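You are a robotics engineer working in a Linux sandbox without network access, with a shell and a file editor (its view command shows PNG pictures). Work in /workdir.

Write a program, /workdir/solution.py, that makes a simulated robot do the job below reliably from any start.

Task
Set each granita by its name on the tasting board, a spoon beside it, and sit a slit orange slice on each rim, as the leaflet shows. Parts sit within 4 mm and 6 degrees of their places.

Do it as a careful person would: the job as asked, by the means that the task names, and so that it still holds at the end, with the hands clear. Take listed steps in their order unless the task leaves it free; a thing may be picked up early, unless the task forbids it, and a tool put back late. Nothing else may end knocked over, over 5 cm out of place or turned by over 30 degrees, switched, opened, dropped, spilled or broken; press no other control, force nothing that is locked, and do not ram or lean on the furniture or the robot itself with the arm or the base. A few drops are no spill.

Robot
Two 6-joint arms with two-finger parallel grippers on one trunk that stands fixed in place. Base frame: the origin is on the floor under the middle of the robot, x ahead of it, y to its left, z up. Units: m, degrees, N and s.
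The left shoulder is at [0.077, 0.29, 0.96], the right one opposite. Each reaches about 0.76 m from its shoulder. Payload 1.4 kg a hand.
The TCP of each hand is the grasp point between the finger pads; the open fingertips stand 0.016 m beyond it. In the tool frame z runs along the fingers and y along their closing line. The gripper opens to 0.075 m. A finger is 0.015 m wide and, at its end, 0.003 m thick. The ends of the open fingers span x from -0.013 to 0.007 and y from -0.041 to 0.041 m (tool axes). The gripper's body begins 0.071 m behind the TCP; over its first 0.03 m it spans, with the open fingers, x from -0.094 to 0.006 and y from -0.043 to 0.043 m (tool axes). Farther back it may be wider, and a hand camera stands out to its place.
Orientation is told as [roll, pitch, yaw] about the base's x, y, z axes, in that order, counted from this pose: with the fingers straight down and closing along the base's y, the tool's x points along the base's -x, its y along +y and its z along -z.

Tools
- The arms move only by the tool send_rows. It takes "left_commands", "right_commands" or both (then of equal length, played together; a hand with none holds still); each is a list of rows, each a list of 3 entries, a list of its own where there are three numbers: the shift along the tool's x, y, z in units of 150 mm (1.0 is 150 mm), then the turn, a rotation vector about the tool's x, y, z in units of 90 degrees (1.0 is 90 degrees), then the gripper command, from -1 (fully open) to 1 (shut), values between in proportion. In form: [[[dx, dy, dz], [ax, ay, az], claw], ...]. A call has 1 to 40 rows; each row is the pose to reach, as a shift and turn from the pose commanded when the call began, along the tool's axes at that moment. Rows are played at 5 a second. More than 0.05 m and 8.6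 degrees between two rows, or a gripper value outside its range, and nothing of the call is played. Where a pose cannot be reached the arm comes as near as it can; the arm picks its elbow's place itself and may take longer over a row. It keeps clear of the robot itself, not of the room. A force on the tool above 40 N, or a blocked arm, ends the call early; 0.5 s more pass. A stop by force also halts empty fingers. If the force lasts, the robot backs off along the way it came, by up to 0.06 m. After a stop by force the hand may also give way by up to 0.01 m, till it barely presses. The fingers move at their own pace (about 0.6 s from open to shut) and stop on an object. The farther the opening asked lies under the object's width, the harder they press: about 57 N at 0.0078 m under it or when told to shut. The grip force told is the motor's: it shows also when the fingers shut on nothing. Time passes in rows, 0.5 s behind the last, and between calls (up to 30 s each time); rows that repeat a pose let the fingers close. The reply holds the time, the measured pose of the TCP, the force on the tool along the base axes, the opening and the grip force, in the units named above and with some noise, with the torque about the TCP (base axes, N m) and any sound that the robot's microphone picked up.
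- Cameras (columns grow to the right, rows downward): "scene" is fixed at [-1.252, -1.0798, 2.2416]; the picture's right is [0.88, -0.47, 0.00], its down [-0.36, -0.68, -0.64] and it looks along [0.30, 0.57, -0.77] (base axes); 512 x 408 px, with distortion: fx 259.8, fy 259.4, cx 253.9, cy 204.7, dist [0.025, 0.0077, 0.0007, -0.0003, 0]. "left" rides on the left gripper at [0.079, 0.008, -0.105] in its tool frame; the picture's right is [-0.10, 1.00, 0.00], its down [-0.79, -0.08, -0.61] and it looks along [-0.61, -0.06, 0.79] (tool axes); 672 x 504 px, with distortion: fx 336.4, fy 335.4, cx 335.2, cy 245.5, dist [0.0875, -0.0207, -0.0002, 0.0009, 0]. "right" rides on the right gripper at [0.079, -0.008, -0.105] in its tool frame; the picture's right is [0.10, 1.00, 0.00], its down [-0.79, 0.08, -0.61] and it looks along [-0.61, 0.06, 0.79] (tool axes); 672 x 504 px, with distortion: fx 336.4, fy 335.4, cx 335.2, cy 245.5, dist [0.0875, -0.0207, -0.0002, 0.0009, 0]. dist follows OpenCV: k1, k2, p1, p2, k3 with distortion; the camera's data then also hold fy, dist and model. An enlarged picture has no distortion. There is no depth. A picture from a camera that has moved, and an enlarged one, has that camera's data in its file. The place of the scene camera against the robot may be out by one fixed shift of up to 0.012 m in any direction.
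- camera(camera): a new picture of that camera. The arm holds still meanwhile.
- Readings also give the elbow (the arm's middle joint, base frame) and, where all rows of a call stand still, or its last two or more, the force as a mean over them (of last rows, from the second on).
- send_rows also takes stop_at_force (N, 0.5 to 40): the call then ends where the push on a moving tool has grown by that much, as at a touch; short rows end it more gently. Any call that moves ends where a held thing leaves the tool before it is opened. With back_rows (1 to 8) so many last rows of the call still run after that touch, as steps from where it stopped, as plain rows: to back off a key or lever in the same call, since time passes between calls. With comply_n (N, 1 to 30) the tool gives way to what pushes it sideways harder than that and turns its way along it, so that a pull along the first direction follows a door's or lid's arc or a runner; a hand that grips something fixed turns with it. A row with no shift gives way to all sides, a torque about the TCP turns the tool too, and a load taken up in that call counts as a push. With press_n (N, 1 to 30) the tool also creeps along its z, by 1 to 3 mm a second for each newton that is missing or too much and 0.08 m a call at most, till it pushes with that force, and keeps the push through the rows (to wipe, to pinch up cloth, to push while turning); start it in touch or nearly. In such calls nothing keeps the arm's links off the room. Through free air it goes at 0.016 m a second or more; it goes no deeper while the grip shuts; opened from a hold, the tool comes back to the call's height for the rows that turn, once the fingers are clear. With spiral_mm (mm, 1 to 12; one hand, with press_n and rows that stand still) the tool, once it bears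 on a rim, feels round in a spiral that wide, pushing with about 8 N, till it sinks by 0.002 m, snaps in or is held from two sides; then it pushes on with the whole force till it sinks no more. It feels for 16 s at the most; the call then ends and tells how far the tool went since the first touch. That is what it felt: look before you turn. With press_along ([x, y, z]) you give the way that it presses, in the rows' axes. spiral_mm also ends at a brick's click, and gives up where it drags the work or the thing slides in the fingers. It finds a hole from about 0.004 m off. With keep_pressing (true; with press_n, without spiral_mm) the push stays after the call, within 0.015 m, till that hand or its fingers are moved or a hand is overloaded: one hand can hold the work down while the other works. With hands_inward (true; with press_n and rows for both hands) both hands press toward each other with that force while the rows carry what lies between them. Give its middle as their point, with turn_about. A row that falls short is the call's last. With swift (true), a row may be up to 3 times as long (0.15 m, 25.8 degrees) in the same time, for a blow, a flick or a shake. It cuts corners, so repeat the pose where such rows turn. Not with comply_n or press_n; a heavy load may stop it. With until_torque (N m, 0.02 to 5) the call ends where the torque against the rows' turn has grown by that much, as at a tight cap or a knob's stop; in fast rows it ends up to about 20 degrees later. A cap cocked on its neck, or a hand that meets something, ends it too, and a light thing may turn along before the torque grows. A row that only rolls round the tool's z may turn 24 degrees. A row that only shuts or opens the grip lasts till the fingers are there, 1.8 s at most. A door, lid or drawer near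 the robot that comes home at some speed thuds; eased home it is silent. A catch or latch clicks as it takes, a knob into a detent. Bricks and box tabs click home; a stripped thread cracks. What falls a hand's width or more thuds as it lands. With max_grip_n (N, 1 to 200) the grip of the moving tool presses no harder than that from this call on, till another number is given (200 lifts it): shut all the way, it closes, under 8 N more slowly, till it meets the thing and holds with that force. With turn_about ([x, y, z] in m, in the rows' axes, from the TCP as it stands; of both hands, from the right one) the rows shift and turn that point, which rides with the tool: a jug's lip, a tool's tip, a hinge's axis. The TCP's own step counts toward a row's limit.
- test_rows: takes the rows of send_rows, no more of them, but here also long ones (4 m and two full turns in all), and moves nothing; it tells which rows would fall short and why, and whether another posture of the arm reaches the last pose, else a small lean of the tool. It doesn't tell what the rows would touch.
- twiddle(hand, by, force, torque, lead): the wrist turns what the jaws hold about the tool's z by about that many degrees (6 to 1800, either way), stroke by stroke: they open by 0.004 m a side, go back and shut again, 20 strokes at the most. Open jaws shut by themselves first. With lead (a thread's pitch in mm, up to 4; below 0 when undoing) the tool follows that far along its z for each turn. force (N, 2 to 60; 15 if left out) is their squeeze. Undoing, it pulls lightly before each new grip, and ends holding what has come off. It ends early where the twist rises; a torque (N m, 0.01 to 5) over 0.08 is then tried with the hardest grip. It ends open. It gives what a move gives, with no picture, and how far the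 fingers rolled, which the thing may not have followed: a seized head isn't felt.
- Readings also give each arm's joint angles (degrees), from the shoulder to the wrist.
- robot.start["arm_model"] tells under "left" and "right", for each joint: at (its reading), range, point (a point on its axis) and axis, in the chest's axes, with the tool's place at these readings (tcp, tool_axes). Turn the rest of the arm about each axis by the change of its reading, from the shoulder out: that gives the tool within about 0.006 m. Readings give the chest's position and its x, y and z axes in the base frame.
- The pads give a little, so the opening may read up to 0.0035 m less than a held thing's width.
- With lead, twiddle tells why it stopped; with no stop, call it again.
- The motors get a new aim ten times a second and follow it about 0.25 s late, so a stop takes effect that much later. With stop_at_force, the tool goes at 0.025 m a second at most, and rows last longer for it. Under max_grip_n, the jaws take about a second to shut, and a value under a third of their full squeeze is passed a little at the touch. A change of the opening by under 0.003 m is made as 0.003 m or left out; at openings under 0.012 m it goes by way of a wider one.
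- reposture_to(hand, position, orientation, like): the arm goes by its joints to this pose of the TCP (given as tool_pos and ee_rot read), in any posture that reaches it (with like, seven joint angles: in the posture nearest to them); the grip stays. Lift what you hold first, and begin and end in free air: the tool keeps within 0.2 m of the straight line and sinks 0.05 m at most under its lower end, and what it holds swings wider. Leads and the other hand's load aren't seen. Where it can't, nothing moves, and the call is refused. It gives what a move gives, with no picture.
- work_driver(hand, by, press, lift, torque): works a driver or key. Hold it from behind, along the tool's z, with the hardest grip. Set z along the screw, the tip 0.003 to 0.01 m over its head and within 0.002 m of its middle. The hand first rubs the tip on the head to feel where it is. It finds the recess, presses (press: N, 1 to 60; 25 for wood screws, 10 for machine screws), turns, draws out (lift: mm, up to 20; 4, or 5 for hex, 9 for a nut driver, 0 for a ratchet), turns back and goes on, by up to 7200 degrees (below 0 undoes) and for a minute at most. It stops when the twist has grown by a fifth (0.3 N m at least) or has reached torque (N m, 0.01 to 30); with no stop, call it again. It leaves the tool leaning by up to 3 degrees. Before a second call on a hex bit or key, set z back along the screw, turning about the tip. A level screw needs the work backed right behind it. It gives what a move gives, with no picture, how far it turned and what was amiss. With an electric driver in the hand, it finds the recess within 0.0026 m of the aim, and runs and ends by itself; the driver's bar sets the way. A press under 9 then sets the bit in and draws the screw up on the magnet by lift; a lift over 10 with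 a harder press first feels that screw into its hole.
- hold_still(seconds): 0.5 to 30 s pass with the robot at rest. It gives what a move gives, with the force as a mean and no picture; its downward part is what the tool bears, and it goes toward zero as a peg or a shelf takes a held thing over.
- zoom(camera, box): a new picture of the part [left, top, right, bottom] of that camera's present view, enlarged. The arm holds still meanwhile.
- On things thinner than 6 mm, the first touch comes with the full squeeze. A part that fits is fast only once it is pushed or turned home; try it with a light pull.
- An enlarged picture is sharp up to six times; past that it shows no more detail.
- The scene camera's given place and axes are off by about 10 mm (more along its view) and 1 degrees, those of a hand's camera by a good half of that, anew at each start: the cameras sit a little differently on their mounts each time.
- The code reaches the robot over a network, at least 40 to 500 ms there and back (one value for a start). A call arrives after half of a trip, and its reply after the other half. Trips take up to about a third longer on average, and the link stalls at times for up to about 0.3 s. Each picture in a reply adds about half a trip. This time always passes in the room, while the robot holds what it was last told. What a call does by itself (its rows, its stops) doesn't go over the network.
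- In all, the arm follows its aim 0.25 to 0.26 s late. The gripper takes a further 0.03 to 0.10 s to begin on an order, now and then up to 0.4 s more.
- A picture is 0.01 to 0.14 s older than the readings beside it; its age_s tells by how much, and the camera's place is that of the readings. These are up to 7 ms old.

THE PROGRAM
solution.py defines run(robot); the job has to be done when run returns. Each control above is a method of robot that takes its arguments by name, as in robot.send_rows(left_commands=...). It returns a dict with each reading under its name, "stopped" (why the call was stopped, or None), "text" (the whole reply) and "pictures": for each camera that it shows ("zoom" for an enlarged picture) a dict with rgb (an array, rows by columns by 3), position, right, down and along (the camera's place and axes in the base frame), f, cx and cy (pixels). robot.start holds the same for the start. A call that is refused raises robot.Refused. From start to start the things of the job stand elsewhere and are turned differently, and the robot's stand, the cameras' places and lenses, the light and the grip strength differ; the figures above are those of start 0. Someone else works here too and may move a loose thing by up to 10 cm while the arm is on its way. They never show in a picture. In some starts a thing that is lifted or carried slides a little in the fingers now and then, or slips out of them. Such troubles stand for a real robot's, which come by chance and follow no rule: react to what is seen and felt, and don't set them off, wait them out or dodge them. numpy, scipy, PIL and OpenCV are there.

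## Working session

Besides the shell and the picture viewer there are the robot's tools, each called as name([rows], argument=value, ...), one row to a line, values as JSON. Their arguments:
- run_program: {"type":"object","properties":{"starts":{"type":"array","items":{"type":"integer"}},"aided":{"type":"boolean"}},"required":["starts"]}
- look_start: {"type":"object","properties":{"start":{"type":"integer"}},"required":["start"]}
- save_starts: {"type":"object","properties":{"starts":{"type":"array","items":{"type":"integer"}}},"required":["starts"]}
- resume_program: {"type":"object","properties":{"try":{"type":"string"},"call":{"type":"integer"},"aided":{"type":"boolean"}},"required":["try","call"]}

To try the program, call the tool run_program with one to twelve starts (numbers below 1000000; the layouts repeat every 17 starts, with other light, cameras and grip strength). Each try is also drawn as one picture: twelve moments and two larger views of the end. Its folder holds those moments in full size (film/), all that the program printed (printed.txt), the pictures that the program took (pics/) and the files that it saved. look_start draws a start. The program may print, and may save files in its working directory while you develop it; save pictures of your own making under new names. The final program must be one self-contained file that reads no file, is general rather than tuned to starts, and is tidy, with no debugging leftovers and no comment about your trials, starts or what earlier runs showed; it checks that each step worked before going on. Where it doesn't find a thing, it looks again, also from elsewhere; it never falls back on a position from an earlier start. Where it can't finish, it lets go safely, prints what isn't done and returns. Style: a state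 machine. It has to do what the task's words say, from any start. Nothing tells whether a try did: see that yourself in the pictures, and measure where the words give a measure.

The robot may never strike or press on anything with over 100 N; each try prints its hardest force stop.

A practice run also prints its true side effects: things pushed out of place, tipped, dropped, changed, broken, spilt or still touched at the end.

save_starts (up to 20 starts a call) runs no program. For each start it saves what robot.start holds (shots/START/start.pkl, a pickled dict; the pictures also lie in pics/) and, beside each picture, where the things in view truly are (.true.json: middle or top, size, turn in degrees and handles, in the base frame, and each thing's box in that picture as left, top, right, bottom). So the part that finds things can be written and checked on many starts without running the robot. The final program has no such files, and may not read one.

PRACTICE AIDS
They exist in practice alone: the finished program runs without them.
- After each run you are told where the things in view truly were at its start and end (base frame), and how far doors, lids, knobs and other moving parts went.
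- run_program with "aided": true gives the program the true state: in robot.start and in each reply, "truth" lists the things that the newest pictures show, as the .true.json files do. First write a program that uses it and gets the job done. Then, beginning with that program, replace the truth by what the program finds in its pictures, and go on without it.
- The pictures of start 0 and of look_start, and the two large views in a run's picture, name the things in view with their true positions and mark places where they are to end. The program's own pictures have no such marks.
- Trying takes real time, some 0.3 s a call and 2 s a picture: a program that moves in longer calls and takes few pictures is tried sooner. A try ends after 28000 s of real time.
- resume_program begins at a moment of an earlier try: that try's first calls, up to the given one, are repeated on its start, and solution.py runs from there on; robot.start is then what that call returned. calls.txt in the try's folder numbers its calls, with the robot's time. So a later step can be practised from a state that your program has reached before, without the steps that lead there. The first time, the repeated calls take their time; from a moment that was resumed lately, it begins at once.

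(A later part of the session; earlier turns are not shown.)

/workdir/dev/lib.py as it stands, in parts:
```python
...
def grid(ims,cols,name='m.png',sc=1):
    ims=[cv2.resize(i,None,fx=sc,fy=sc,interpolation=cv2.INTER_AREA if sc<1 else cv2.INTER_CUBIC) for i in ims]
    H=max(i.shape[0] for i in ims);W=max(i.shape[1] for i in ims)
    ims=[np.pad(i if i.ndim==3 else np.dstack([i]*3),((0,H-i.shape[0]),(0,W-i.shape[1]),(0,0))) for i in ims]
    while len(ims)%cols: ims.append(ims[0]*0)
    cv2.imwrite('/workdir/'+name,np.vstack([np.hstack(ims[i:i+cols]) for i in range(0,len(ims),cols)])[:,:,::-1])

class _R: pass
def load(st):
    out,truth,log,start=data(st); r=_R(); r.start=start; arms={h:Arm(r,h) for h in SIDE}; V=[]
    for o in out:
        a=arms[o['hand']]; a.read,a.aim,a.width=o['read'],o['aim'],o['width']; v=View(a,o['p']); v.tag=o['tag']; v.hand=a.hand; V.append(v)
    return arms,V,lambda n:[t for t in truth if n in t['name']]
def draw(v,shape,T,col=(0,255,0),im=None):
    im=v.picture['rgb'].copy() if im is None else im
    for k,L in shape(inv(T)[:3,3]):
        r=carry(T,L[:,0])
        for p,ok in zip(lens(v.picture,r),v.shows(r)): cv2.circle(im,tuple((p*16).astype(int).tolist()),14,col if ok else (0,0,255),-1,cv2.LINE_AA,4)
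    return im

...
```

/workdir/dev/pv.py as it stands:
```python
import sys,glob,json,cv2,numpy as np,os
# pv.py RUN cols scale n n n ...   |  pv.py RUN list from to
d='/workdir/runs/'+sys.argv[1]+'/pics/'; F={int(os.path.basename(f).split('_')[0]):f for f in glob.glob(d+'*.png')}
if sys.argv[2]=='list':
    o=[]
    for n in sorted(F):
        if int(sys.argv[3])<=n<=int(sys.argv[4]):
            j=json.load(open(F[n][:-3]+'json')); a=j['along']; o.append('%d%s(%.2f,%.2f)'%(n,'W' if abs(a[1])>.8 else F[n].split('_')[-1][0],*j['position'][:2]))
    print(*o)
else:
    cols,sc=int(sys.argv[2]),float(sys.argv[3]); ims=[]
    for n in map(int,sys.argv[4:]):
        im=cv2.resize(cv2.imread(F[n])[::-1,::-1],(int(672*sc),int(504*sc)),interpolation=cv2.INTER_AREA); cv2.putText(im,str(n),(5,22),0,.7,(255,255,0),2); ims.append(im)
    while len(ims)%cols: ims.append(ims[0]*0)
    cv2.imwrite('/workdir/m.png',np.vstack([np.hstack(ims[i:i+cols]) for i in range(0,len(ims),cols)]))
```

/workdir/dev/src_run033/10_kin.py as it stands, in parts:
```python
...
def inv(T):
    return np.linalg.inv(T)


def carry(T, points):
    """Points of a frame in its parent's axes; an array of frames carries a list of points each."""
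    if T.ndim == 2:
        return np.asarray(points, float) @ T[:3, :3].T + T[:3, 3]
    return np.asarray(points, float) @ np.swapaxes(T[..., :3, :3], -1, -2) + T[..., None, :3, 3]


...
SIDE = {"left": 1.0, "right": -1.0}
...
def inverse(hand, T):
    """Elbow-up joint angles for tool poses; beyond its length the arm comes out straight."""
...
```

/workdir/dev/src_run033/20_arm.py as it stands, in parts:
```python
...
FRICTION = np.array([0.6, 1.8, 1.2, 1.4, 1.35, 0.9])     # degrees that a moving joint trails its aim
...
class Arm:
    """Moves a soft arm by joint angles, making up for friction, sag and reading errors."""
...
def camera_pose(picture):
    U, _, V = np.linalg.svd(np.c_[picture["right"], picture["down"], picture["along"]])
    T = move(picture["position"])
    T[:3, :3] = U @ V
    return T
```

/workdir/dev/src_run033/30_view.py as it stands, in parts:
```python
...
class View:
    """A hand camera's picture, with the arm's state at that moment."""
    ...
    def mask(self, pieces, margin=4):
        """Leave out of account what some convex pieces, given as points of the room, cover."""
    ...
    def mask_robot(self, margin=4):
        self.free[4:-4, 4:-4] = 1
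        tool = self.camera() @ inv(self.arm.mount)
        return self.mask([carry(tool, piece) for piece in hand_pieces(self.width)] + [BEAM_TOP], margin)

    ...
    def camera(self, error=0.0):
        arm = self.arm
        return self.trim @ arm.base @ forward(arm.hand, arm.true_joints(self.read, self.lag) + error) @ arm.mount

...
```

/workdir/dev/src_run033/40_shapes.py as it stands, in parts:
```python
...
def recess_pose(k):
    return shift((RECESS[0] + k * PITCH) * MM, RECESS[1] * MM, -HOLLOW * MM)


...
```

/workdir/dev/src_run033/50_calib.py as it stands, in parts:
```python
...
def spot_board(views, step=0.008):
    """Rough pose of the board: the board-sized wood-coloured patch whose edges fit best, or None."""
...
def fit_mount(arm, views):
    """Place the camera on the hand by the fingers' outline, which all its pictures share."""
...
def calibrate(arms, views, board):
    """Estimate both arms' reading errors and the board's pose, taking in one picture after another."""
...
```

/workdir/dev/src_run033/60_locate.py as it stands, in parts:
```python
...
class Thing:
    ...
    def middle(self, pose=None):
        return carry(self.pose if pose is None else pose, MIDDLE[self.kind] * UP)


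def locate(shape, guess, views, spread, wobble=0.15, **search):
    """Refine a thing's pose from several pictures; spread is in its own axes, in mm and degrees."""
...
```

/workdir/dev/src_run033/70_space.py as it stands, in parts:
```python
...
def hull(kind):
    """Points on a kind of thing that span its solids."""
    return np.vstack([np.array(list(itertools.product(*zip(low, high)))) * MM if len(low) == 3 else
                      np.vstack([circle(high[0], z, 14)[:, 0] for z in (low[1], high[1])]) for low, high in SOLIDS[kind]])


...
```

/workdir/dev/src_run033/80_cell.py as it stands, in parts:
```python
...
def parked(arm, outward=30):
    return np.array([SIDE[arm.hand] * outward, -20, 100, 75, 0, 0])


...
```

```bash
cd /workdir && cat src/70_space.py | sed -n 1,182p; cat src/40_shapes.py | sed -n 1,148p
```

```text
# ---------------------------------------------------------------- free space

# A solid is (low corner, high corner) in mm: a box if these are x, y, z, a ring or disc if they are radius, z.
SOLIDS = {
    "spoon": [((-59, -5, 0), (-25, 5, 6)), ((-25, -3, 3), (22, 3, 8.5)), ((22, -12.3, 0), (59, 12.3, 8))],
    "glass": [((35.4, 70), (37.8, 86)), ((-9, 37), (36.3, 69)), ((-9, 69), (25, 78)), ((-9, 78), (20, 90)),
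              ((-9, 78), (18.5, 96)), ((-9, 78), (16, 102)), ((-9, 78), (11, 107)), ((-9, 0), (8, 40)), ((-9, 0), (28, 4))],
    "slice": [((-9, -1.5), (16, 1.5))],
    "garnish": [((-9, -7), (20, 7))],
    "rail": [((-75, -22, 0), (75, 22, 4)), ((-70, -1, 0), (70, 1, 34))],
    "rest": [((-85, -52, 0), (85, 52, 5)), ((-80, 28, 0), (80, 51, 14)), ((-80, -51, 0), (80, -41, 14))],
    "board": [((-245, -75, -18), (245, 75, -4)), ((-245, 63, -4), (245, 75, 0)), ((-245, -75, -4), (245, -63, 0))]
    + [((-243.5 + k * PITCH, -75, -4), (min(245, -156.5 + k * PITCH), 75, 0)) for k in range(5)],
    "backdrop": [((-260, 110 + z / 5, z), (260, 300, z + 70)) for z in range(-20, 200, 70)] + [((-900, 300, 0), (900, 900, 900))],
    "robot": [((-120, -435, 0), (172, 435, 867)), ((-120, -80, 0), (60, 80, 1700)),
              ((0, 245, 0), (115, 355, 1000)), ((0, -355, 0), (115, -245, 1000))],
    "hand": [((-30, -15, -15), (7, 15, 15)), ((-75, -35, -62), (7, 35, -15)), ((-100, -56, -104), (12, 56, -60)),
             ((-94, -50, -216), (6, 50, -104)), ((0, -26, -148), (102, 26, -96))],
    "forearm": [((-295, -50, -110), (50, 50, 50))],
    "upper arm": [((-55, -50, -290), (55, 50, 50))],
}
SKYLINE = TABLE + 0.125   # nothing that stands on the table is taller


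@functools.cache
def hull(kind):
    """Points on a kind of thing that span its solids."""
    return np.vstack([np.array(list(itertools.product(*zip(low, high)))) * MM if len(low) == 3 else
                      np.vstack([circle(high[0], z, 14)[:, 0] for z in (low[1], high[1])]) for low, high in SOLIDS[kind]])


def distance(points, things, floor=TABLE):
    """Distance in mm from each point to the table or the nearest of the things."""
    flat = points.reshape(-1, 3)
    least = (flat[:, 2] - floor) / MM
    for thing in things:
        size = np.linalg.norm(hull(thing.kind), axis=1).max()
        near = np.flatnonzero(np.sum((flat - thing.pose[:3, 3]) ** 2, axis=1) < (size + 0.075) ** 2)
        local = carry(inv(thing.pose), flat[near]) / MM
        if len(SOLIDS[thing.kind][0][0]) == 2:
            local = np.c_[np.hypot(local[:, 0], local[:, 1]), local[:, 2]]
        for low, high in SOLIDS[thing.kind] * bool(len(near)):
            out = np.maximum(low - local, local - high)
            least[near] = np.minimum(least[near], np.linalg.norm(np.maximum(out, 0), axis=1) + np.minimum(out.max(axis=1), 0))
    return least.reshape(points.shape[:-1])


def hand_balls(width):
    """Balls (x, y, z, radius in mm) that cover the hand, with more room the farther from the fingertips."""
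    balls = []
    for z in (12.5, 8, 2, -5, -13, -23, -35, -48, -63):
        r = np.interp(-z, [-14, 0, 13, 32, 63], [1.4, 2.5, 3.7, 7.5, 13])
        for x in np.linspace(FINGER_FACE - r, FINGER_FACE - END_WIDTH + 0.9 * (z - FINGER_END) + r, 4 + (z < 0)):
            balls += [(x, side * (width / MM / 2 + r), z, r + max(0, -z - 13) * 0.08) for side in (1, -1)]
    balls += [(x, y, -82, 22) for x in (-10, -44, -78) for y in (-34, 0, 34)]
    balls += [(-44, 0, -120, 40), (-44, 0, -166, 50), (76, 0, -122, 26), (42, 0, -130, 14), (12, 0, -130, 14)]
    return np.array(balls)


def clearance(arm, q, width, things, load=None):
    """Least room in mm that hand, arm and load (points in tool axes) have in each posture."""
    balls = hand_balls(width)
    if load is not None:
        balls = np.vstack([balls, np.c_[load / MM, np.zeros(len(load))]])
    elbow, end = (link[:, None, :3, 3] for link in links(arm.hand, q)[:2])
    forearm = elbow + (end - elbow) * np.linspace(0, 1, 4)[:, None]
    points = np.concatenate([carry(arm.tool(q), balls[:, :3] * MM), forearm], axis=1)
    return (distance(points, things) - np.r_[balls[:, 3], 55, 45, 45, 50]).min(axis=1)


def limbs(arm):
    """An arm as things that are in the other's way."""
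    elbow, end, _, tool = links(arm.hand, arm.joints())
    return [Thing("upper arm", elbow), Thing("forearm", end), Thing("hand", tool)]


def line_of_sight(arm, q, point, things, beyond):
    """Least room in mm round the camera's line to a point, from so far off that point."""
    eyes = (arm.tool(q) @ arm.mount)[:, :3, 3]
    return distance(np.linspace(point + beyond * unit(eyes - point), eyes, 22), things, 0).min(axis=0)


def strain(arm, q):
    """How awkward postures are: near the joints' ends, nearly stretched or with the wrist twisted."""
    spare = arm.spare(q)
    cost = np.sum(np.maximum(0, 1 - spare / [15, 15, 25, 14, 18, 14]) ** 2 * [3, 3, 8, 3, 3, 3], axis=-1)
    cost += np.sum((q[..., 4:] / 150) ** 2, axis=-1)
    return np.where(spare.min(axis=-1) > 1.5, cost + 3 * np.maximum(0, 4 - spare.min(axis=-1)), np.inf)


def unsteadiness(arm, q):
    """Strain for fine work, which suffers well before the elbow is straight."""
    return strain(arm, q) + np.maximum(0, 60 - q[..., 2]) ** 2 / 160


def stations(arm, q, level):
    """Postures that are raised from a given one or drawn back toward the shoulder."""
    T = arm.tool(q)
    back = rz(bearing(shoulder(arm.hand) - T[:3, 3]))
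    offsets = [(pull + rise / 4, aside, rise) for rise in (0, 15, 35, 80, 130)
               for pull, aside in ((-4, 0), (60, 0), (120, 0), (180, 0), (90, 60), (90, -60))]
    others = arm.solve(move(carry(back, np.array(offsets[1:]) * MM)) @ T)
    others = np.vstack([others] + [q - [0, lift, -0.5 * lift, 0.3 * lift, 0, 0] for lift in (12, 25) if not level])
    return others[strain(arm, others) < 12]


def skimmed(arm, way, things, load, room=16):
    """A way that is lowered till its load just clears what it passes, so that a load that slips does not fall far."""
    tools, drops = arm.tool(np.vstack([arm.joints(), way])), np.arange(2, 100, 2)
    q = arm.solve(shift(0, 0, -drops * MM)[:, None] @ tools[1:-1]).reshape(-1, 6)
    free = (clearance(arm, q, arm.width, things, load) > room) & (arm.spare(q).min(axis=1) > 5)
    x, y, z = tools[:, :3, 3].T / MM
    lowest = z - 2 * np.pad(np.cumprod(free.reshape(len(drops), -1), axis=0).sum(axis=0), 1)
    sloped = np.max(lowest - np.hypot(x - x[:, None], y - y[:, None]) / 2, axis=1)
    return arm.solve(shift(0, 0, np.minimum(sloped - z, 0) * MM) @ tools)[1:]


def route(arm, goal, things, room, load=None, level=False):
    """Postures that lead to a goal posture with so much room if it can be had; level keeps a load upright.

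    A load is carried low, round things rather than over them. An empty hand keeps over the skyline where it can.
    """
    def leg(a, b):
        steps = int(np.linalg.norm((a - b) * levers) / 12) + 2
        return arm.line(arm.tool(a), arm.tool(b)) if level else np.linspace(a, b, steps)[1:]

    def margins(q):
        return np.c_[arm.spare(q).min(axis=1), arm.tool(q)[:, 2, 3] / MM, clearance(arm, q, arm.width, things, load)]

    def tolls(q):
        """What postures cost for their want of margin, which near the way's ends need only grow."""
        away = np.linalg.norm((arm.tool(q)[:, None] - arm.tool(ends))[..., :3, 3:], axis=2) / MM
        enough, have = (at_ends + away * [0, 0.5, 0.15]).min(axis=1) - 1.5, margins(q)
        spare, height, free = np.where(have < enough, have, np.inf).T
        return np.select([(spare < 2) | (free < room / 3), free < room / 2, free < room, (height < SKYLINE / MM) & (load is None)],
                         [np.inf, 20000, 5000, 1500])

    levers, ends = [10, 9, 6, 4, 3, 2], np.array([arm.joints(), goal])
    at_ends, direct = margins(ends), leg(*ends)
    nodes = np.vstack([ends] + [stations(arm, q, level) for q in (*ends, direct[len(direct) // 2])])
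    rise = np.maximum(margins(nodes)[:, 1] - at_ends[:, 1].max() - 20, 0) * (load is not None)
    lengths = np.linalg.norm((nodes[:, None] - nodes) * levers, axis=2) * (1 + np.add.outer(rise, rise) / 50) + 40
    costs, checked = lengths + np.maximum.outer(*[tolls(nodes)] * 2), {}
    while True:
        remaining, onward = csgraph.dijkstra(costs.T, indices=1, return_predecessors=True)
        if np.isinf(remaining[0]):
            raise Setback(f"the {arm.hand} arm has no free way")
        way, hop = [], (0, onward[0])
        while hop in checked:
            way, hop = way + [checked[hop]], (hop[1], onward[hop[1]])
        if hop[0] == 1:
            return np.vstack(way) if load is None else skimmed(arm, np.vstack(way), things, load)
        knots = checked[hop] = leg(*nodes[list(hop)])
        smooth = np.abs(np.diff([nodes[hop[0]], *knots], axis=0)).max() < 25
        costs[hop] = lengths[hop] + tolls(knots).max() if smooth else np.inf


def viewpoint(arm, at, things, reach=0.26, elevation=60, heading=None, roll=None, floor=TABLE, room=24, squints=(0,)):
    """The posture for seeing a point clear of the fingers that is nearest to the wishes given, or None.

    Several headings may be given, if they serve equally well. Squints put the point to the picture's side.
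    """
    headings, elevations, rolls, scales, squints = combinations(
        range(-165, 166, 15), range(15, 91, 7), range(-110, 111, 22), (0.85, 1, 1.2, 1.5, 1.9), squints)
    tools = (move(at) @ rz(headings) @ ry(elevations - 90) @ rz(rolls) @ shift(0, 0, reach * scales)
             @ rx(squints) @ ry(17) @ DOWN @ move(-arm.mount[:3, 3]))
    q = arm.solve(tools)
    cost = np.abs(elevations - elevation) / 10 + 6 * np.abs(np.log(scales)) + np.abs(q - arm.joints()).max(axis=1) / 120
    cost += (np.abs(q[:, 4]) + np.abs(squints)) / 100 + (np.abs(rolls) / 100 if roll is None else np.abs(rolls - roll) / 15)
    cost += 2 * strain(arm, q) + (0 if heading is None else np.abs(wrap(headings[:, None] - heading)).min(axis=1) / 15)
    order = np.argsort(cost)[:min(600, np.isfinite(cost).sum())]
    for k in range(0, len(order), 50):
        batch = q[order[k:k + 50]]
        balls = hand_balls(arm.width) * MM
        lowest = (carry(arm.tool(batch), balls[:, :3])[..., 2] - balls[:, 3]).min(axis=1)
        free = (lowest > floor) & (clearance(arm, batch, arm.width, things) > room)
        free &= line_of_sight(arm, batch, at, things, 0.065) > 10
        if free.any():
            return batch[free][0]
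    return None


# ---------------------------------------------------------------- shapes, in mm

TABLE = 0.75
BOARD_TOP = TABLE + 0.018
BEAM_TOP = floor_grid((-0.11, 0.18), (-0.435, 0.44), 0.867, 0.029).reshape(-1, 3)
FINGER_FACE, FINGER_END, END_WIDTH = 6.3, 14, 10.8    # the fingers' side toward the camera, and their flat end
FINGER_BACK = [(FINGER_FACE, y, z) for y, z in ((3.06, 11.8), (5.05, 0.5), (7.44, -12.9), (15.46, -32), (24.8, -54.6))]
FINGER_EDGE = [(-8.9, -0.1, 8.9), (-14.8, -0.14, 2.75), (-26.85, 0.5, -11.1), (-49.8, 2.12, -36.1)]
FINGER_TIP = [(FINGER_FACE, 1.4, FINGER_END), (FINGER_FACE, 2.3, FINGER_END)]


def hand_pieces(width):
    """Convex pieces of the gripper, as the hand's own camera sees it."""
    tip = FINGER_TIP + FINGER_BACK[:3] + FINGER_EDGE + [(FINGER_FACE - x, 0, FINGER_END) for x in (0, END_WIDTH)]
    root = FINGER_BACK[2:] + FINGER_EDGE[2:] + [(FINGER_FACE, 0, -13), (FINGER_FACE, 30, -67), (-80, 2, -68)]
    pieces = [(np.array(part) * MM + [0, width / 2, 0]) * [1, side, 1] for part in (tip, root) for side in (1, -1)]
    return pieces + [np.array([(10, y, z) for y in (-50, 0, 50) for z in (-59, -85)]) * MM]


def open_fingers(eye):
    one = np.vstack([strokes(FINGER_BACK, 2), strokes(FINGER_EDGE, 3), strokes(FINGER_TIP, 0.3)]) + [0, OPEN / 2, 0]
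    return [("hand", np.vstack([one, one * [1, -1, 1]]))]


PITCH, HOLLOW = 116, 4
RECESS, RECESS_RADIUS = (-198, 18), 29
SLOT, SLOT_SIZE = (-142, 0), (29, 126.8)
BOARD_CORNERS = np.array([(-245, -75, 0), (245, -75, 0), (245, 75, 0), (-245, 75, 0)])


def board_sides(eye):
    """The board's upper edges, and for each whether the side below it faces the eye."""
    for a, b in zip(BOARD_CORNERS, np.roll(BOARD_CORNERS, -1, axis=0)):
        yield strokes([a, b], 9), np.cross(b - a, UP) @ (eye / MM - a) > 0


def board_outline(eye):
    return [("wood", np.vstack([edge - facing * 0.018 * UP for edge, facing in board_sides(eye)]))]


def hollow_rims():
    """Strokes round the recesses and slots, anticlockwise."""
    lines, (w, h) = [], np.array(SLOT_SIZE) / 2
    for k in range(4):
        x, y = SLOT[0] + k * PITCH, SLOT[1]
        lines.append(circle(RECESS_RADIUS, 0, 24, (RECESS[0] + k * PITCH, RECESS[1])))
        for s in (1, -1):
            lines += [strokes([(x + s * w, y - s * (h - 7), 0), (x + s * w, y + s * (h - 7), 0)], 12),
                      strokes([(x + s * 9, y + s * h, 0), (x - s * 9, y + s * h, 0)], 6)]
    return np.vstack(lines)


def board_edges(eye):
    rims = hollow_rims()
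    inward = unit(np.cross(UP, rims[:, 1] - rims[:, 0]))
    walls = np.sum(inward * unit(eye - rims[:, 0]), axis=1) > 0.3
    lines = [rims[walls], rims[walls] - HOLLOW * MM * UP, rims[~walls][::2]]
    for edge, facing in board_sides(eye):
        lines += [edge] + [edge[::2] - 0.018 * UP] * int(facing)
    return [("edge", np.vstack(lines))]


# The spoon lies on z = 0 with its bowl toward +x: place, half width and height of its edge.
SPOON = np.array([(-59.3, 0, 1.5), (-57.5, 3.8, 1.9), (-53, 5.2, 2), (-45, 4.9, 3.1), (-30, 3.8, 4.7), (-15, 2.6, 6.1),
                  (0, 1.8, 7.2), (10, 1.8, 7.3), (17, 1.9, 5.6), (21, 3.6, 4.1), (25, 8.4, 4.3), (31, 11.7, 5.3),
                  (38, 12.3, 6.7), (46, 11, 7.2), (53, 8.1, 7.2), (57.5, 4, 7.2), (58.9, 0, 7.4)])


def spoon_edges(eye):
    return [("edge", strokes(np.vstack([SPOON * [1, -1, 1], SPOON[-2::-1]]), 2.5))]


def rounded(lines, radius, eye):
    """The silhouette, to the right as the eye sees it, of a tube round some strokes."""
    return lines + radius * MM * unit(np.cross(lines[:, 1:] - lines[:, :1], eye - lines))


def unhidden(lines, eye, radius, low, high):
    """The strokes that an upright cylinder round the origin does not hide."""
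    sight = lines[:, :1] / MM + unit(eye - lines[:, :1]) * np.arange(10, 120, 6)[:, None]
    inside = (np.hypot(sight[..., 0], sight[..., 1]) < radius) & (sight[..., 2] > low) & (sight[..., 2] < high)
    return lines[~inside.any(axis=1)]


RIM_RADIUS, RIM_HEIGHT, FOOT_RADIUS = 37, 86, 28


def glass_edges(eye):
    """The lip, and the silhouettes of bowl, stem and foot."""
    towards, far = bearing(eye), np.hypot(*eye[:2]) / MM + 1
    half = np.degrees(np.arccos(min(1, (31 + 0.08 * eye[2] / MM) / far)))
    bowl, base = [], [circle(FOOT_RADIUS, 1, 48)]
    if half > 50:
        span = (towards - half, towards + half - 360 * (eye[2] < 0.036))
        bowl.append(rounded(circle(28.4, 41.9, 18, span=span), 6, eye))
        for side in (1, -1):
            bowl.append(carry(rz(towards + side * half), strokes([(34.5, 0, 44), (37.5, 0, 83)][::side], 3.5)))
            base.append(carry(rz(towards + side * 88), strokes([(7, 0, 12), (7, 0, 32)][::side], 2)))
    return [("lip", unhidden(circle(RIM_RADIUS, RIM_HEIGHT - 1, 64), eye, 21, 70, 102)),
            ("outer", np.vstack(bowl + [unhidden(np.vstack(base), eye, 35, 38, 86)]))]


def slot_pose(k):
    return shift((SLOT[0] + k * PITCH) * MM, SLOT[1] * MM, (1.4 - HOLLOW) * MM) @ rz(90)


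def across_rest(along):
    return shift(along * MM, 0.001, 0.014) @ rz(90)


def recess_pose(k):
    return shift((RECESS[0] + k * PITCH) * MM, RECESS[1] * MM, -HOLLOW * MM)


# A slice's z is its normal and its slit opens toward -y.
SLICE_RADIUS, SLIT_END = 16, 3
ON_RIM = shift(-(RIM_RADIUS - 0.4) * MM, 0, (RIM_HEIGHT - SLIT_END) * MM) @ rx(90)


def on_rail(along):
    return shift(along * MM, 0, (34 - SLIT_END) * MM) @ rz(90) @ rx(90)


def slice_edges(eye):
    """The peel's silhouette, and the slit if a face is turned to the eye."""
    lines = circle(SLICE_RADIUS - 1.2, 0, 48, span=(-72, 252))
    lines = rounded(lines if eye[2] > 0 else lines[:, ::-1], 1, eye)
    lines[..., 2] += 0.15 * MM * np.sign(lines[:, :1, 2])
    if abs(unit(eye)[2]) > 0.7:
        half = np.array([(-3.7, -15.3, 0), (-1.6, -10.5, 0), (-1.6, SLIT_END, 0)])
        slit = strokes(np.vstack([half, half[::-1] * [-1, 1, 1]]), 1.8)
        lines = np.vstack([lines, slit if eye[2] > 0 else slit[:, ::-1]])
    return [("peel", lines)]


def rail_edges(eye):
    return [("edge", np.vstack([rectangle(75, 22, 4), strokes([(-70, 0, 34), (70, 0, 34)], 6)]))]


def rest_edges(eye):
    ends = [strokes([(x, -50, 5), (x, 50, 5)], 4) for x in (-85, 85)]
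    return [("edge", np.vstack(ends + [strokes([(-80, y, 14), (80, y, 14)], 6) for y in (-51, -41, 28, 51)]))]


EDGES = {"spoon": spoon_edges, "glass": glass_edges, "slice": slice_edges, "rail": rail_edges, "rest": rest_edges,
         "board": board_edges}
```

```bash
cd /workdir && python3 dev/pv.py 033_start203 list 0 62; python3 dev/pv.py 033_start203 list 630 710; python3 dev/pv.py 033_start203 3 .62 656 658 667 670 685 923; ls shots/203; python3 - <<'E'
import json
for t in json.load(open('/workdir/shots/203/pics/'+sorted(__import__('os').listdir('/workdir/shots/203/pics'))[-1])) if 0 else []: print(t)
E
ls shots/203/pics
```

```text
0r(0.20,-0.45) 5l(0.30,0.39) 7l(0.31,0.26) 10l(0.27,0.16) 14r(0.30,-0.39) 16r(0.31,-0.26) 19r(0.27,-0.16) 23l(0.34,0.05) 25l(0.41,0.08) 28l(0.34,0.08) 30l(0.40,0.08) 33l(0.35,-0.05) 35l(0.39,0.06) 39l(0.46,0.07) 44l(0.46,0.07) 48r(0.37,-0.16) 51r(0.44,-0.20) 53r(0.34,-0.20) 56r(0.40,-0.20) 58r(0.35,-0.07) 61r(0.39,-0.07)
630z(0.46,0.17) 633z(0.42,-0.00) 636W(0.50,-0.14) 640z(0.38,-0.01) 654z(0.54,-0.08) 658W(0.71,0.12) 663z(0.54,-0.08) 667W(0.71,0.11) 670W(0.71,0.11) 680z(0.53,-0.08) 685W(0.71,0.11) 691z(0.38,-0.02) 694W(0.43,0.35) 703W(0.46,-0.10) 705r(0.42,-0.02) 708r(0.36,0.00) 710r(0.51,-0.16)
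pics
start.pkl
000_left.json
000_left.png
000_left.true.json
000_right.json
000_right.png
000_right.true.json
000_scene.json
000_scene.png
000_scene.true.jsonTraceback (most recent call last):
  File "/workdir/dev/pv.py", line 13, in <module>
    im=cv2.resize(cv2.imread(F[n])[::-1,::-1],(int(672*sc),int(504*sc)),interpolation=cv2.INTER_AREA); cv2.putText(im,str(n),(5,22),0,.7,(255,255,0),2); ims.append(im)
                             ~^^^
KeyError: 656
```

View /workdir/m.png

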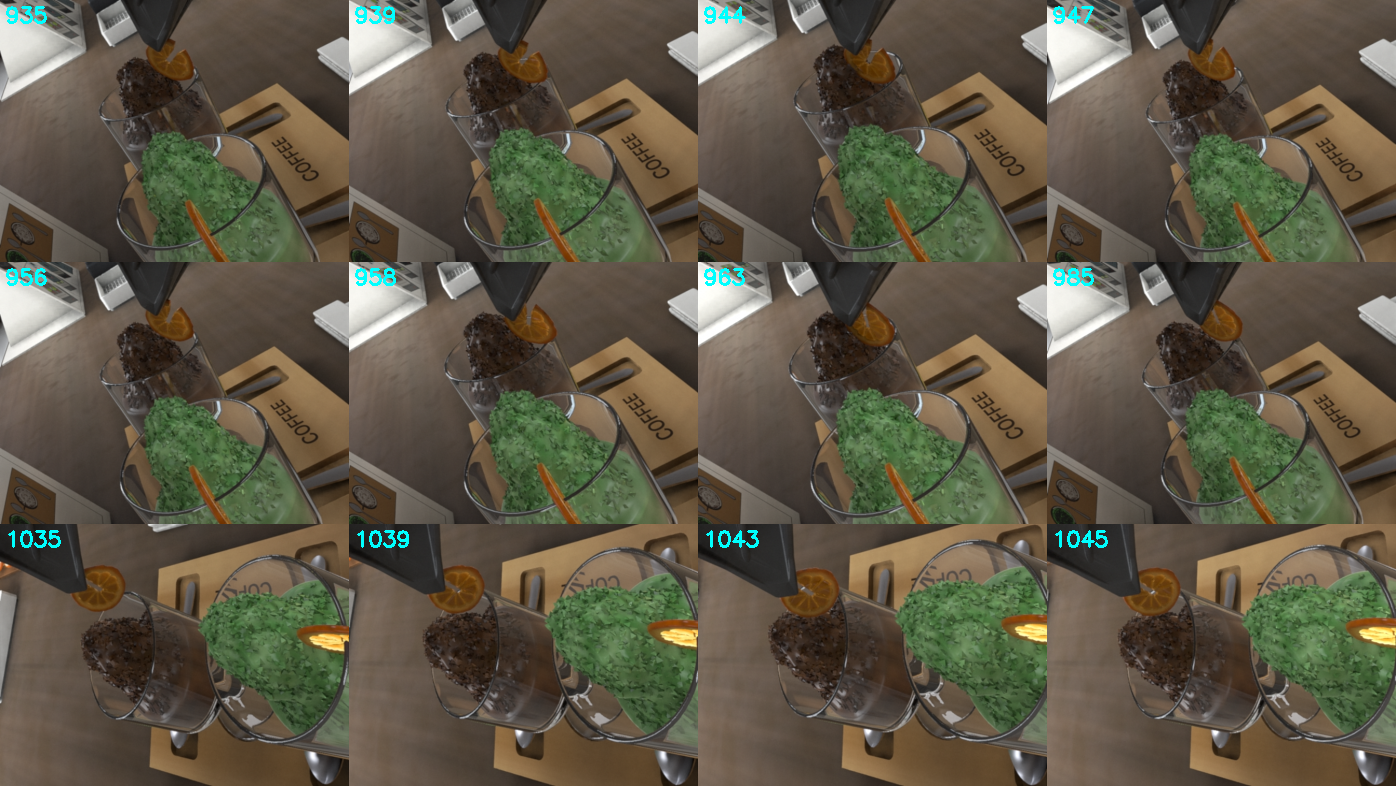

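```bash
cd /workdir && cat > dev/r203.py <<'E'
exec(open('/workdir/dev/lib.py').read())
RUN='033_start203'
start=pickle.load(open('/workdir/shots/203/start.pkl','rb')); r=_R(); r.start=start
arms={h:Arm(r,h) for h in SIDE}
F={int(os.path.basename(f).split('_')[0]):f for f in glob.glob(f'/workdir/runs/{RUN}/pics/*.png')}
last={h:None for h in SIDE}
def pic(n,h,prev=None):
    j=json.load(open(F[n][:-3]+'json')); j['rgb']=cv2.imread(F[n])[:,:,::-1].copy()
    if 'zoom' not in F[n]:
        for k in ('dist','fy'): j.setdefault(k,start['pictures'][h][k])
    a=arms[h]; a.read=inverse(h,camera_pose(j)@inv(a.told_mounts[0]))
    p=last[h] if prev is None else prev
    a.aim=a.read+(0 if p is None else 0.8*FRICTION*np.sign(a.read-p)); last[h]=a.read
    return View(a,j).mask_robot()
if __name__=='__main__':
    V={h:[pic(n,h) for n in ns] for h,ns in (('left',(5,7,10,23,25,28,30,33,35,39,44)),('right',(14,16,19,48,51,53,56,58,61,*[n for n in sorted(F) if n>61][:2])))}
    rough=spot_board(V['left'][:3]+V['right'][:3]); print(rough)
    for h in V: fit_mount(arms[h],V[h])
    close=[v for p in zip(V['left'][3:],V['right'][3:]) for v in p]
    B,m=calibrate(list(arms.values()),close,rough); print(len(m),B)
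    for a in arms.values(): print(a.offset,a.gain,a.droop,a.wind_up)
    pickle.dump(({h:{k:getattr(a,k) for k in ('offset','gain','droop','wind_up','base','mount')} for h,a in arms.items()},B),open('/workdir/dev/c203.pkl','wb'))
E
time python3 dev/r203.py; python3 dev/pv.py 033_start203 3 .62 654 658 667 670 685 923
```

```text
[[ 0.    1.    0.    0.63]
 [-1.    0.    0.   -0.06]
 [ 0.    0.    1.    0.77]
 [ 0.    0.    0.    1.  ]]
16 [[ 0.    1.    0.    0.63]
 [-1.    0.    0.   -0.07]
 [ 0.    0.    1.    0.77]
 [ 0.    0.    0.    1.  ]]
[-0.17  0.46  0.69 -0.09 -1.46  4.71] [ 0.06  0.14 -0.07 -0.08  0.03 -0.09] 0.20289687992706326 [0.22 0.06 0.06 0.05 0.18 0.1 ]
[-0.29  0.54  0.61  1.29 -0.09  0.79] [-0.01  0.38  0.15 -0.04 -0.21 -0.02] 0.25850470364623807 [0.3  0.06 0.06 0.05 0.16 0.1 ]
real	0m6.859s
user	0m6.336s
sys	0m0.246s
```

View /workdir/m.png

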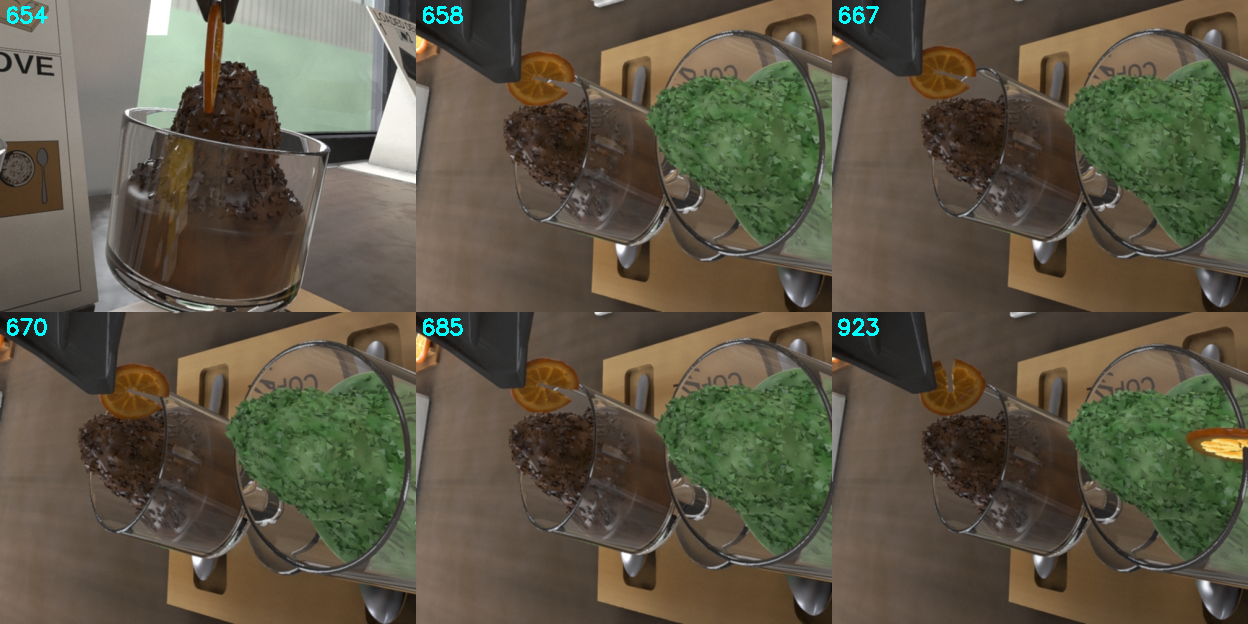

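```bash
cd /workdir && cat > dev/r203b.py <<'E'
__name__='x'; exec(open('/workdir/dev/r203.py').read())
cal,B=pickle.load(open('/workdir/dev/c203.pkl','rb'))
for h,a in arms.items(): a.__dict__.update(cal[h])
G=[Thing('glass',B@recess_pose(k)) for k in range(4)]
print([g.pose[:2,3] for g in G])
ims=[]
for n in (658,667,670,685,923,935):
    v=pic(n,'left',parked(arms['left']))
    g=G[2]
    eye=v.camera()[:3,3]
    v.mask([carry(o.pose,hull('glass')) for o in G if np.linalg.norm(o.middle()-eye)<np.linalg.norm(g.middle()-eye)])
    print(n,v.read)
    im=draw(v,glass_edges,inv(v.camera())@g.pose,(255,0,0))
    for s in (1,2,3):
        pose,fit=locate(glass_edges,g.pose,[v],s*np.repeat([2.5,.3],3)); print(s,fit.x[:6],round(fit.match,2),round(fit.seen,2))
        if s==1: im=draw(v,glass_edges,inv(v.camera())@pose,im=im)
    ims.append(np.ascontiguousarray(im[::-1,::-1]))
grid(ims,3,sc=.8)
E
python3 dev/r203b.py
```

```text
[array([0.65, 0.13]), array([0.65, 0.01]), array([ 0.65, -0.1 ]), array([ 0.65, -0.22])]
658 [-16.52  51.52  56.85   5.38 -59.16 -97.39]
1 [ 2.64 -3.05  0.58 -0.13  0.07 -0.  ] 0.69 0.57
2 [ 1.81 -3.36  1.   -0.59  0.24 -0.  ] 0.7 0.56
3 [ 1.23 -3.38  1.25 -0.71  0.42 -0.  ] 0.71 0.56
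667 [-16.83  50.87  58.06   4.43 -58.68 -96.4 ]
1 [ 2.68 -2.78  0.72 -0.13 -0.   -0.  ] 0.67 0.55
2 [ 2.22 -3.16  0.97 -0.57  0.07 -0.  ] 0.71 0.55
3 [ 2.16 -3.24  1.01 -0.63  0.08 -0.  ] 0.71 0.55
670 [-16.87  50.93  57.89   4.44 -58.71 -96.46]
1 [ 1.99 -2.79  1.07 -0.29  0.07 -0.  ] 0.71 0.55
2 [ 1.59 -3.05  1.25 -0.55  0.19 -0.  ] 0.73 0.56
3 [ 1.56 -3.2   1.21 -0.64  0.23 -0.  ] 0.71 0.56
685 [-16.73  51.33  56.9    4.63 -59.18 -97.02]
1 [ 1.83 -2.75  1.   -0.34  0.03 -0.  ] 0.69 0.48
2 [ 1.54 -3.07  1.08 -0.61  0.15 -0.  ] 0.72 0.48
3 [ 1.38 -3.17  1.14 -0.71  0.21 -0.  ] 0.72 0.48
923 [-16.74  50.62  58.13   4.38 -58.74 -96.9 ]
1 [ 2.14 -2.91  0.74 -0.08  0.05 -0.  ] 0.68 0.54
2 [ 1.63 -3.3   0.99 -0.52  0.11  0.  ] 0.69 0.53
3 [ 1.53 -3.42  1.03 -0.62  0.15 -0.  ] 0.7 0.53
935 [-20.66  47.81  52.83  20.48 -31.47 -54.5 ]
1 [ 1.63 -1.28  1.1  -0.07  0.12 -0.  ] 0.72 0.54
2 [ 1.48 -1.47  1.05 -0.19  0.21 -0.  ] 0.72 0.54
3 [ 1.41 -1.51  1.06 -0.21  0.24 -0.  ] 0.73 0.54
```

View /workdir/m.png

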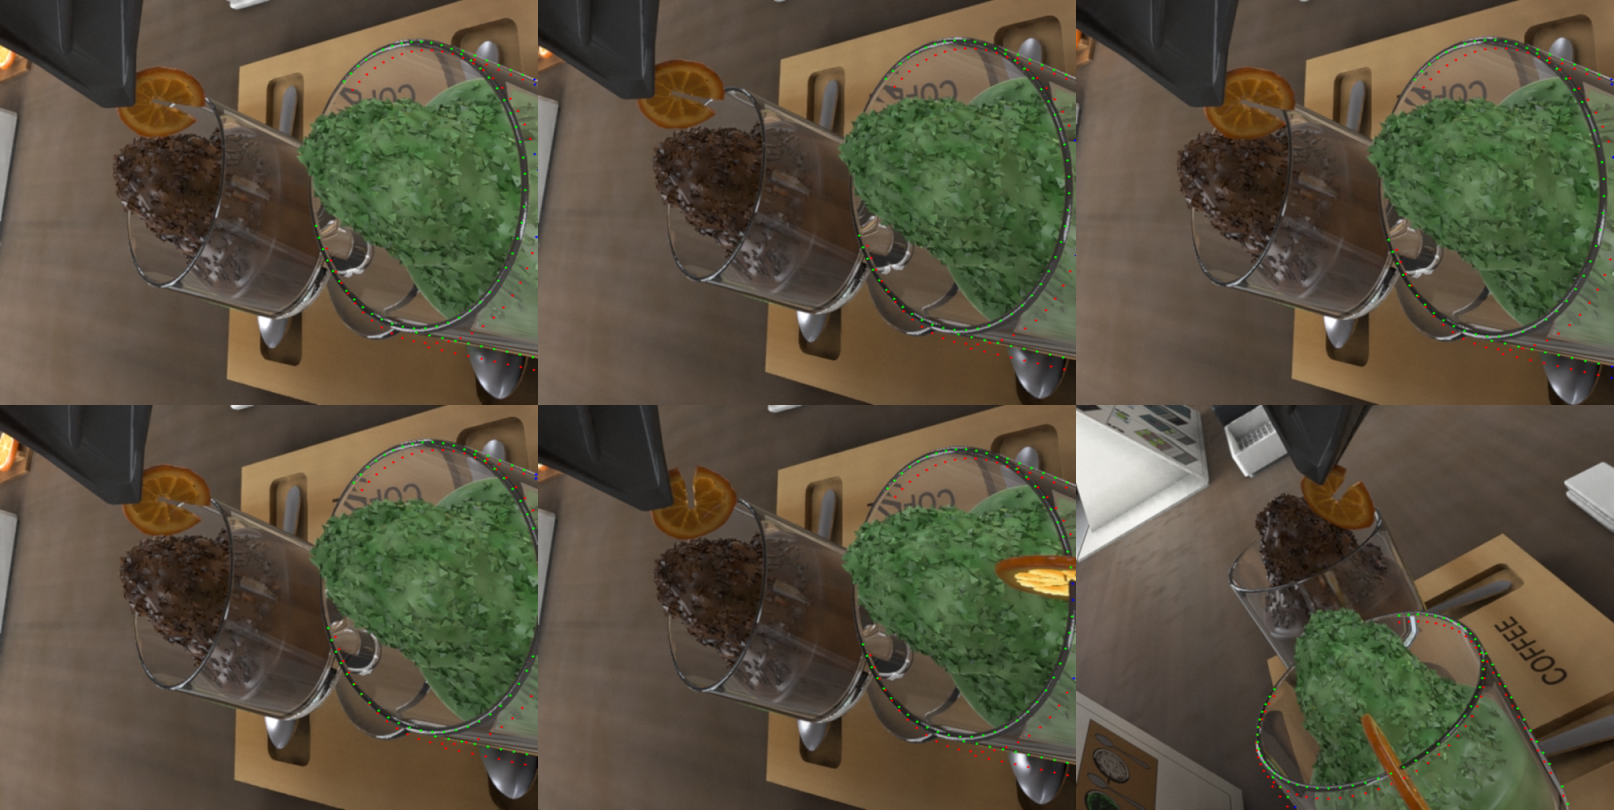

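```bash
cd /workdir && sed -i 's/g=G\[2\]/g=G[3]/; s/ims.append(np.ascontiguousarray(im\[::-1,::-1\]))/ims.append(np.ascontiguousarray(im[::-1,::-1][40:440,100:500]))/; s/sc=.8/sc=1.2/' dev/r203b.py && python3 dev/r203b.py
```

```text
[array([0.65, 0.13]), array([0.65, 0.01]), array([ 0.65, -0.1 ]), array([ 0.65, -0.22])]
658 [-16.52  51.52  56.85   5.38 -59.16 -97.39]
1 [ 1.62 -3.65  1.27  0.07 -0.04  0.  ] 0.27 0.67
2 [ 2.52 -1.47  3.23  2.78  0.85 -0.01] 0.55 0.68
3 [ 2.27 -1.23  3.16  2.96  1.08 -0.  ] 0.57 0.68
667 [-16.83  50.87  58.06   4.43 -58.68 -96.4 ]
1 [ 1.91 -3.5   1.29  0.08 -0.04  0.  ] 0.3 0.66
2 [ 7.77 -4.22  1.19  1.22  0.44 -0.  ] 0.43 0.67
3 [ 2.49 -0.91  3.02  3.07  1.13 -0.  ] 0.55 0.67
670 [-16.87  50.93  57.89   4.44 -58.71 -96.46]
1 [ 3.37 -3.48  1.07  0.05  0.11  0.  ] 0.29 0.66
2 [ 6.61 -3.79  1.54  1.46  0.62 -0.  ] 0.43 0.67
3 [ 8.62 -1.55 -1.02  2.93  1.8  -0.01] 0.54 0.68
685 [-16.73  51.33  56.9    4.63 -59.18 -97.02]
1 [ 1.86 -3.47  0.94  0.05 -0.06  0.  ] 0.3 0.67
2 [ 1.7  -1.08  3.7   2.75  0.68 -0.  ] 0.54 0.7
3 [ 1.66 -0.8   3.43  3.03  1.01  0.  ] 0.56 0.7
923 [-16.74  50.62  58.13   4.38 -58.74 -96.9 ]
1 [ 3.41 -3.58 -0.25  0.17  0.02 -0.  ] 0.27 0.66
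2 [ 7.6  -4.24  1.39  1.27  0.61  0.  ] 0.44 0.69
3 [ 1.82 -0.73  3.68  3.19  1.11  0.  ] 0.57 0.68
935 [-20.66  47.81  52.83  20.48 -31.47 -54.5 ]
1 [ 1.4  -2.75  4.89  0.38  0.09 -0.  ] 0.47 0.5
2 [ 1.99 -1.42  4.29  1.1   0.42 -0.  ] 0.51 0.5
3 [ 2.75 -0.65  3.81  1.52  0.59 -0.  ] 0.52 0.5
```

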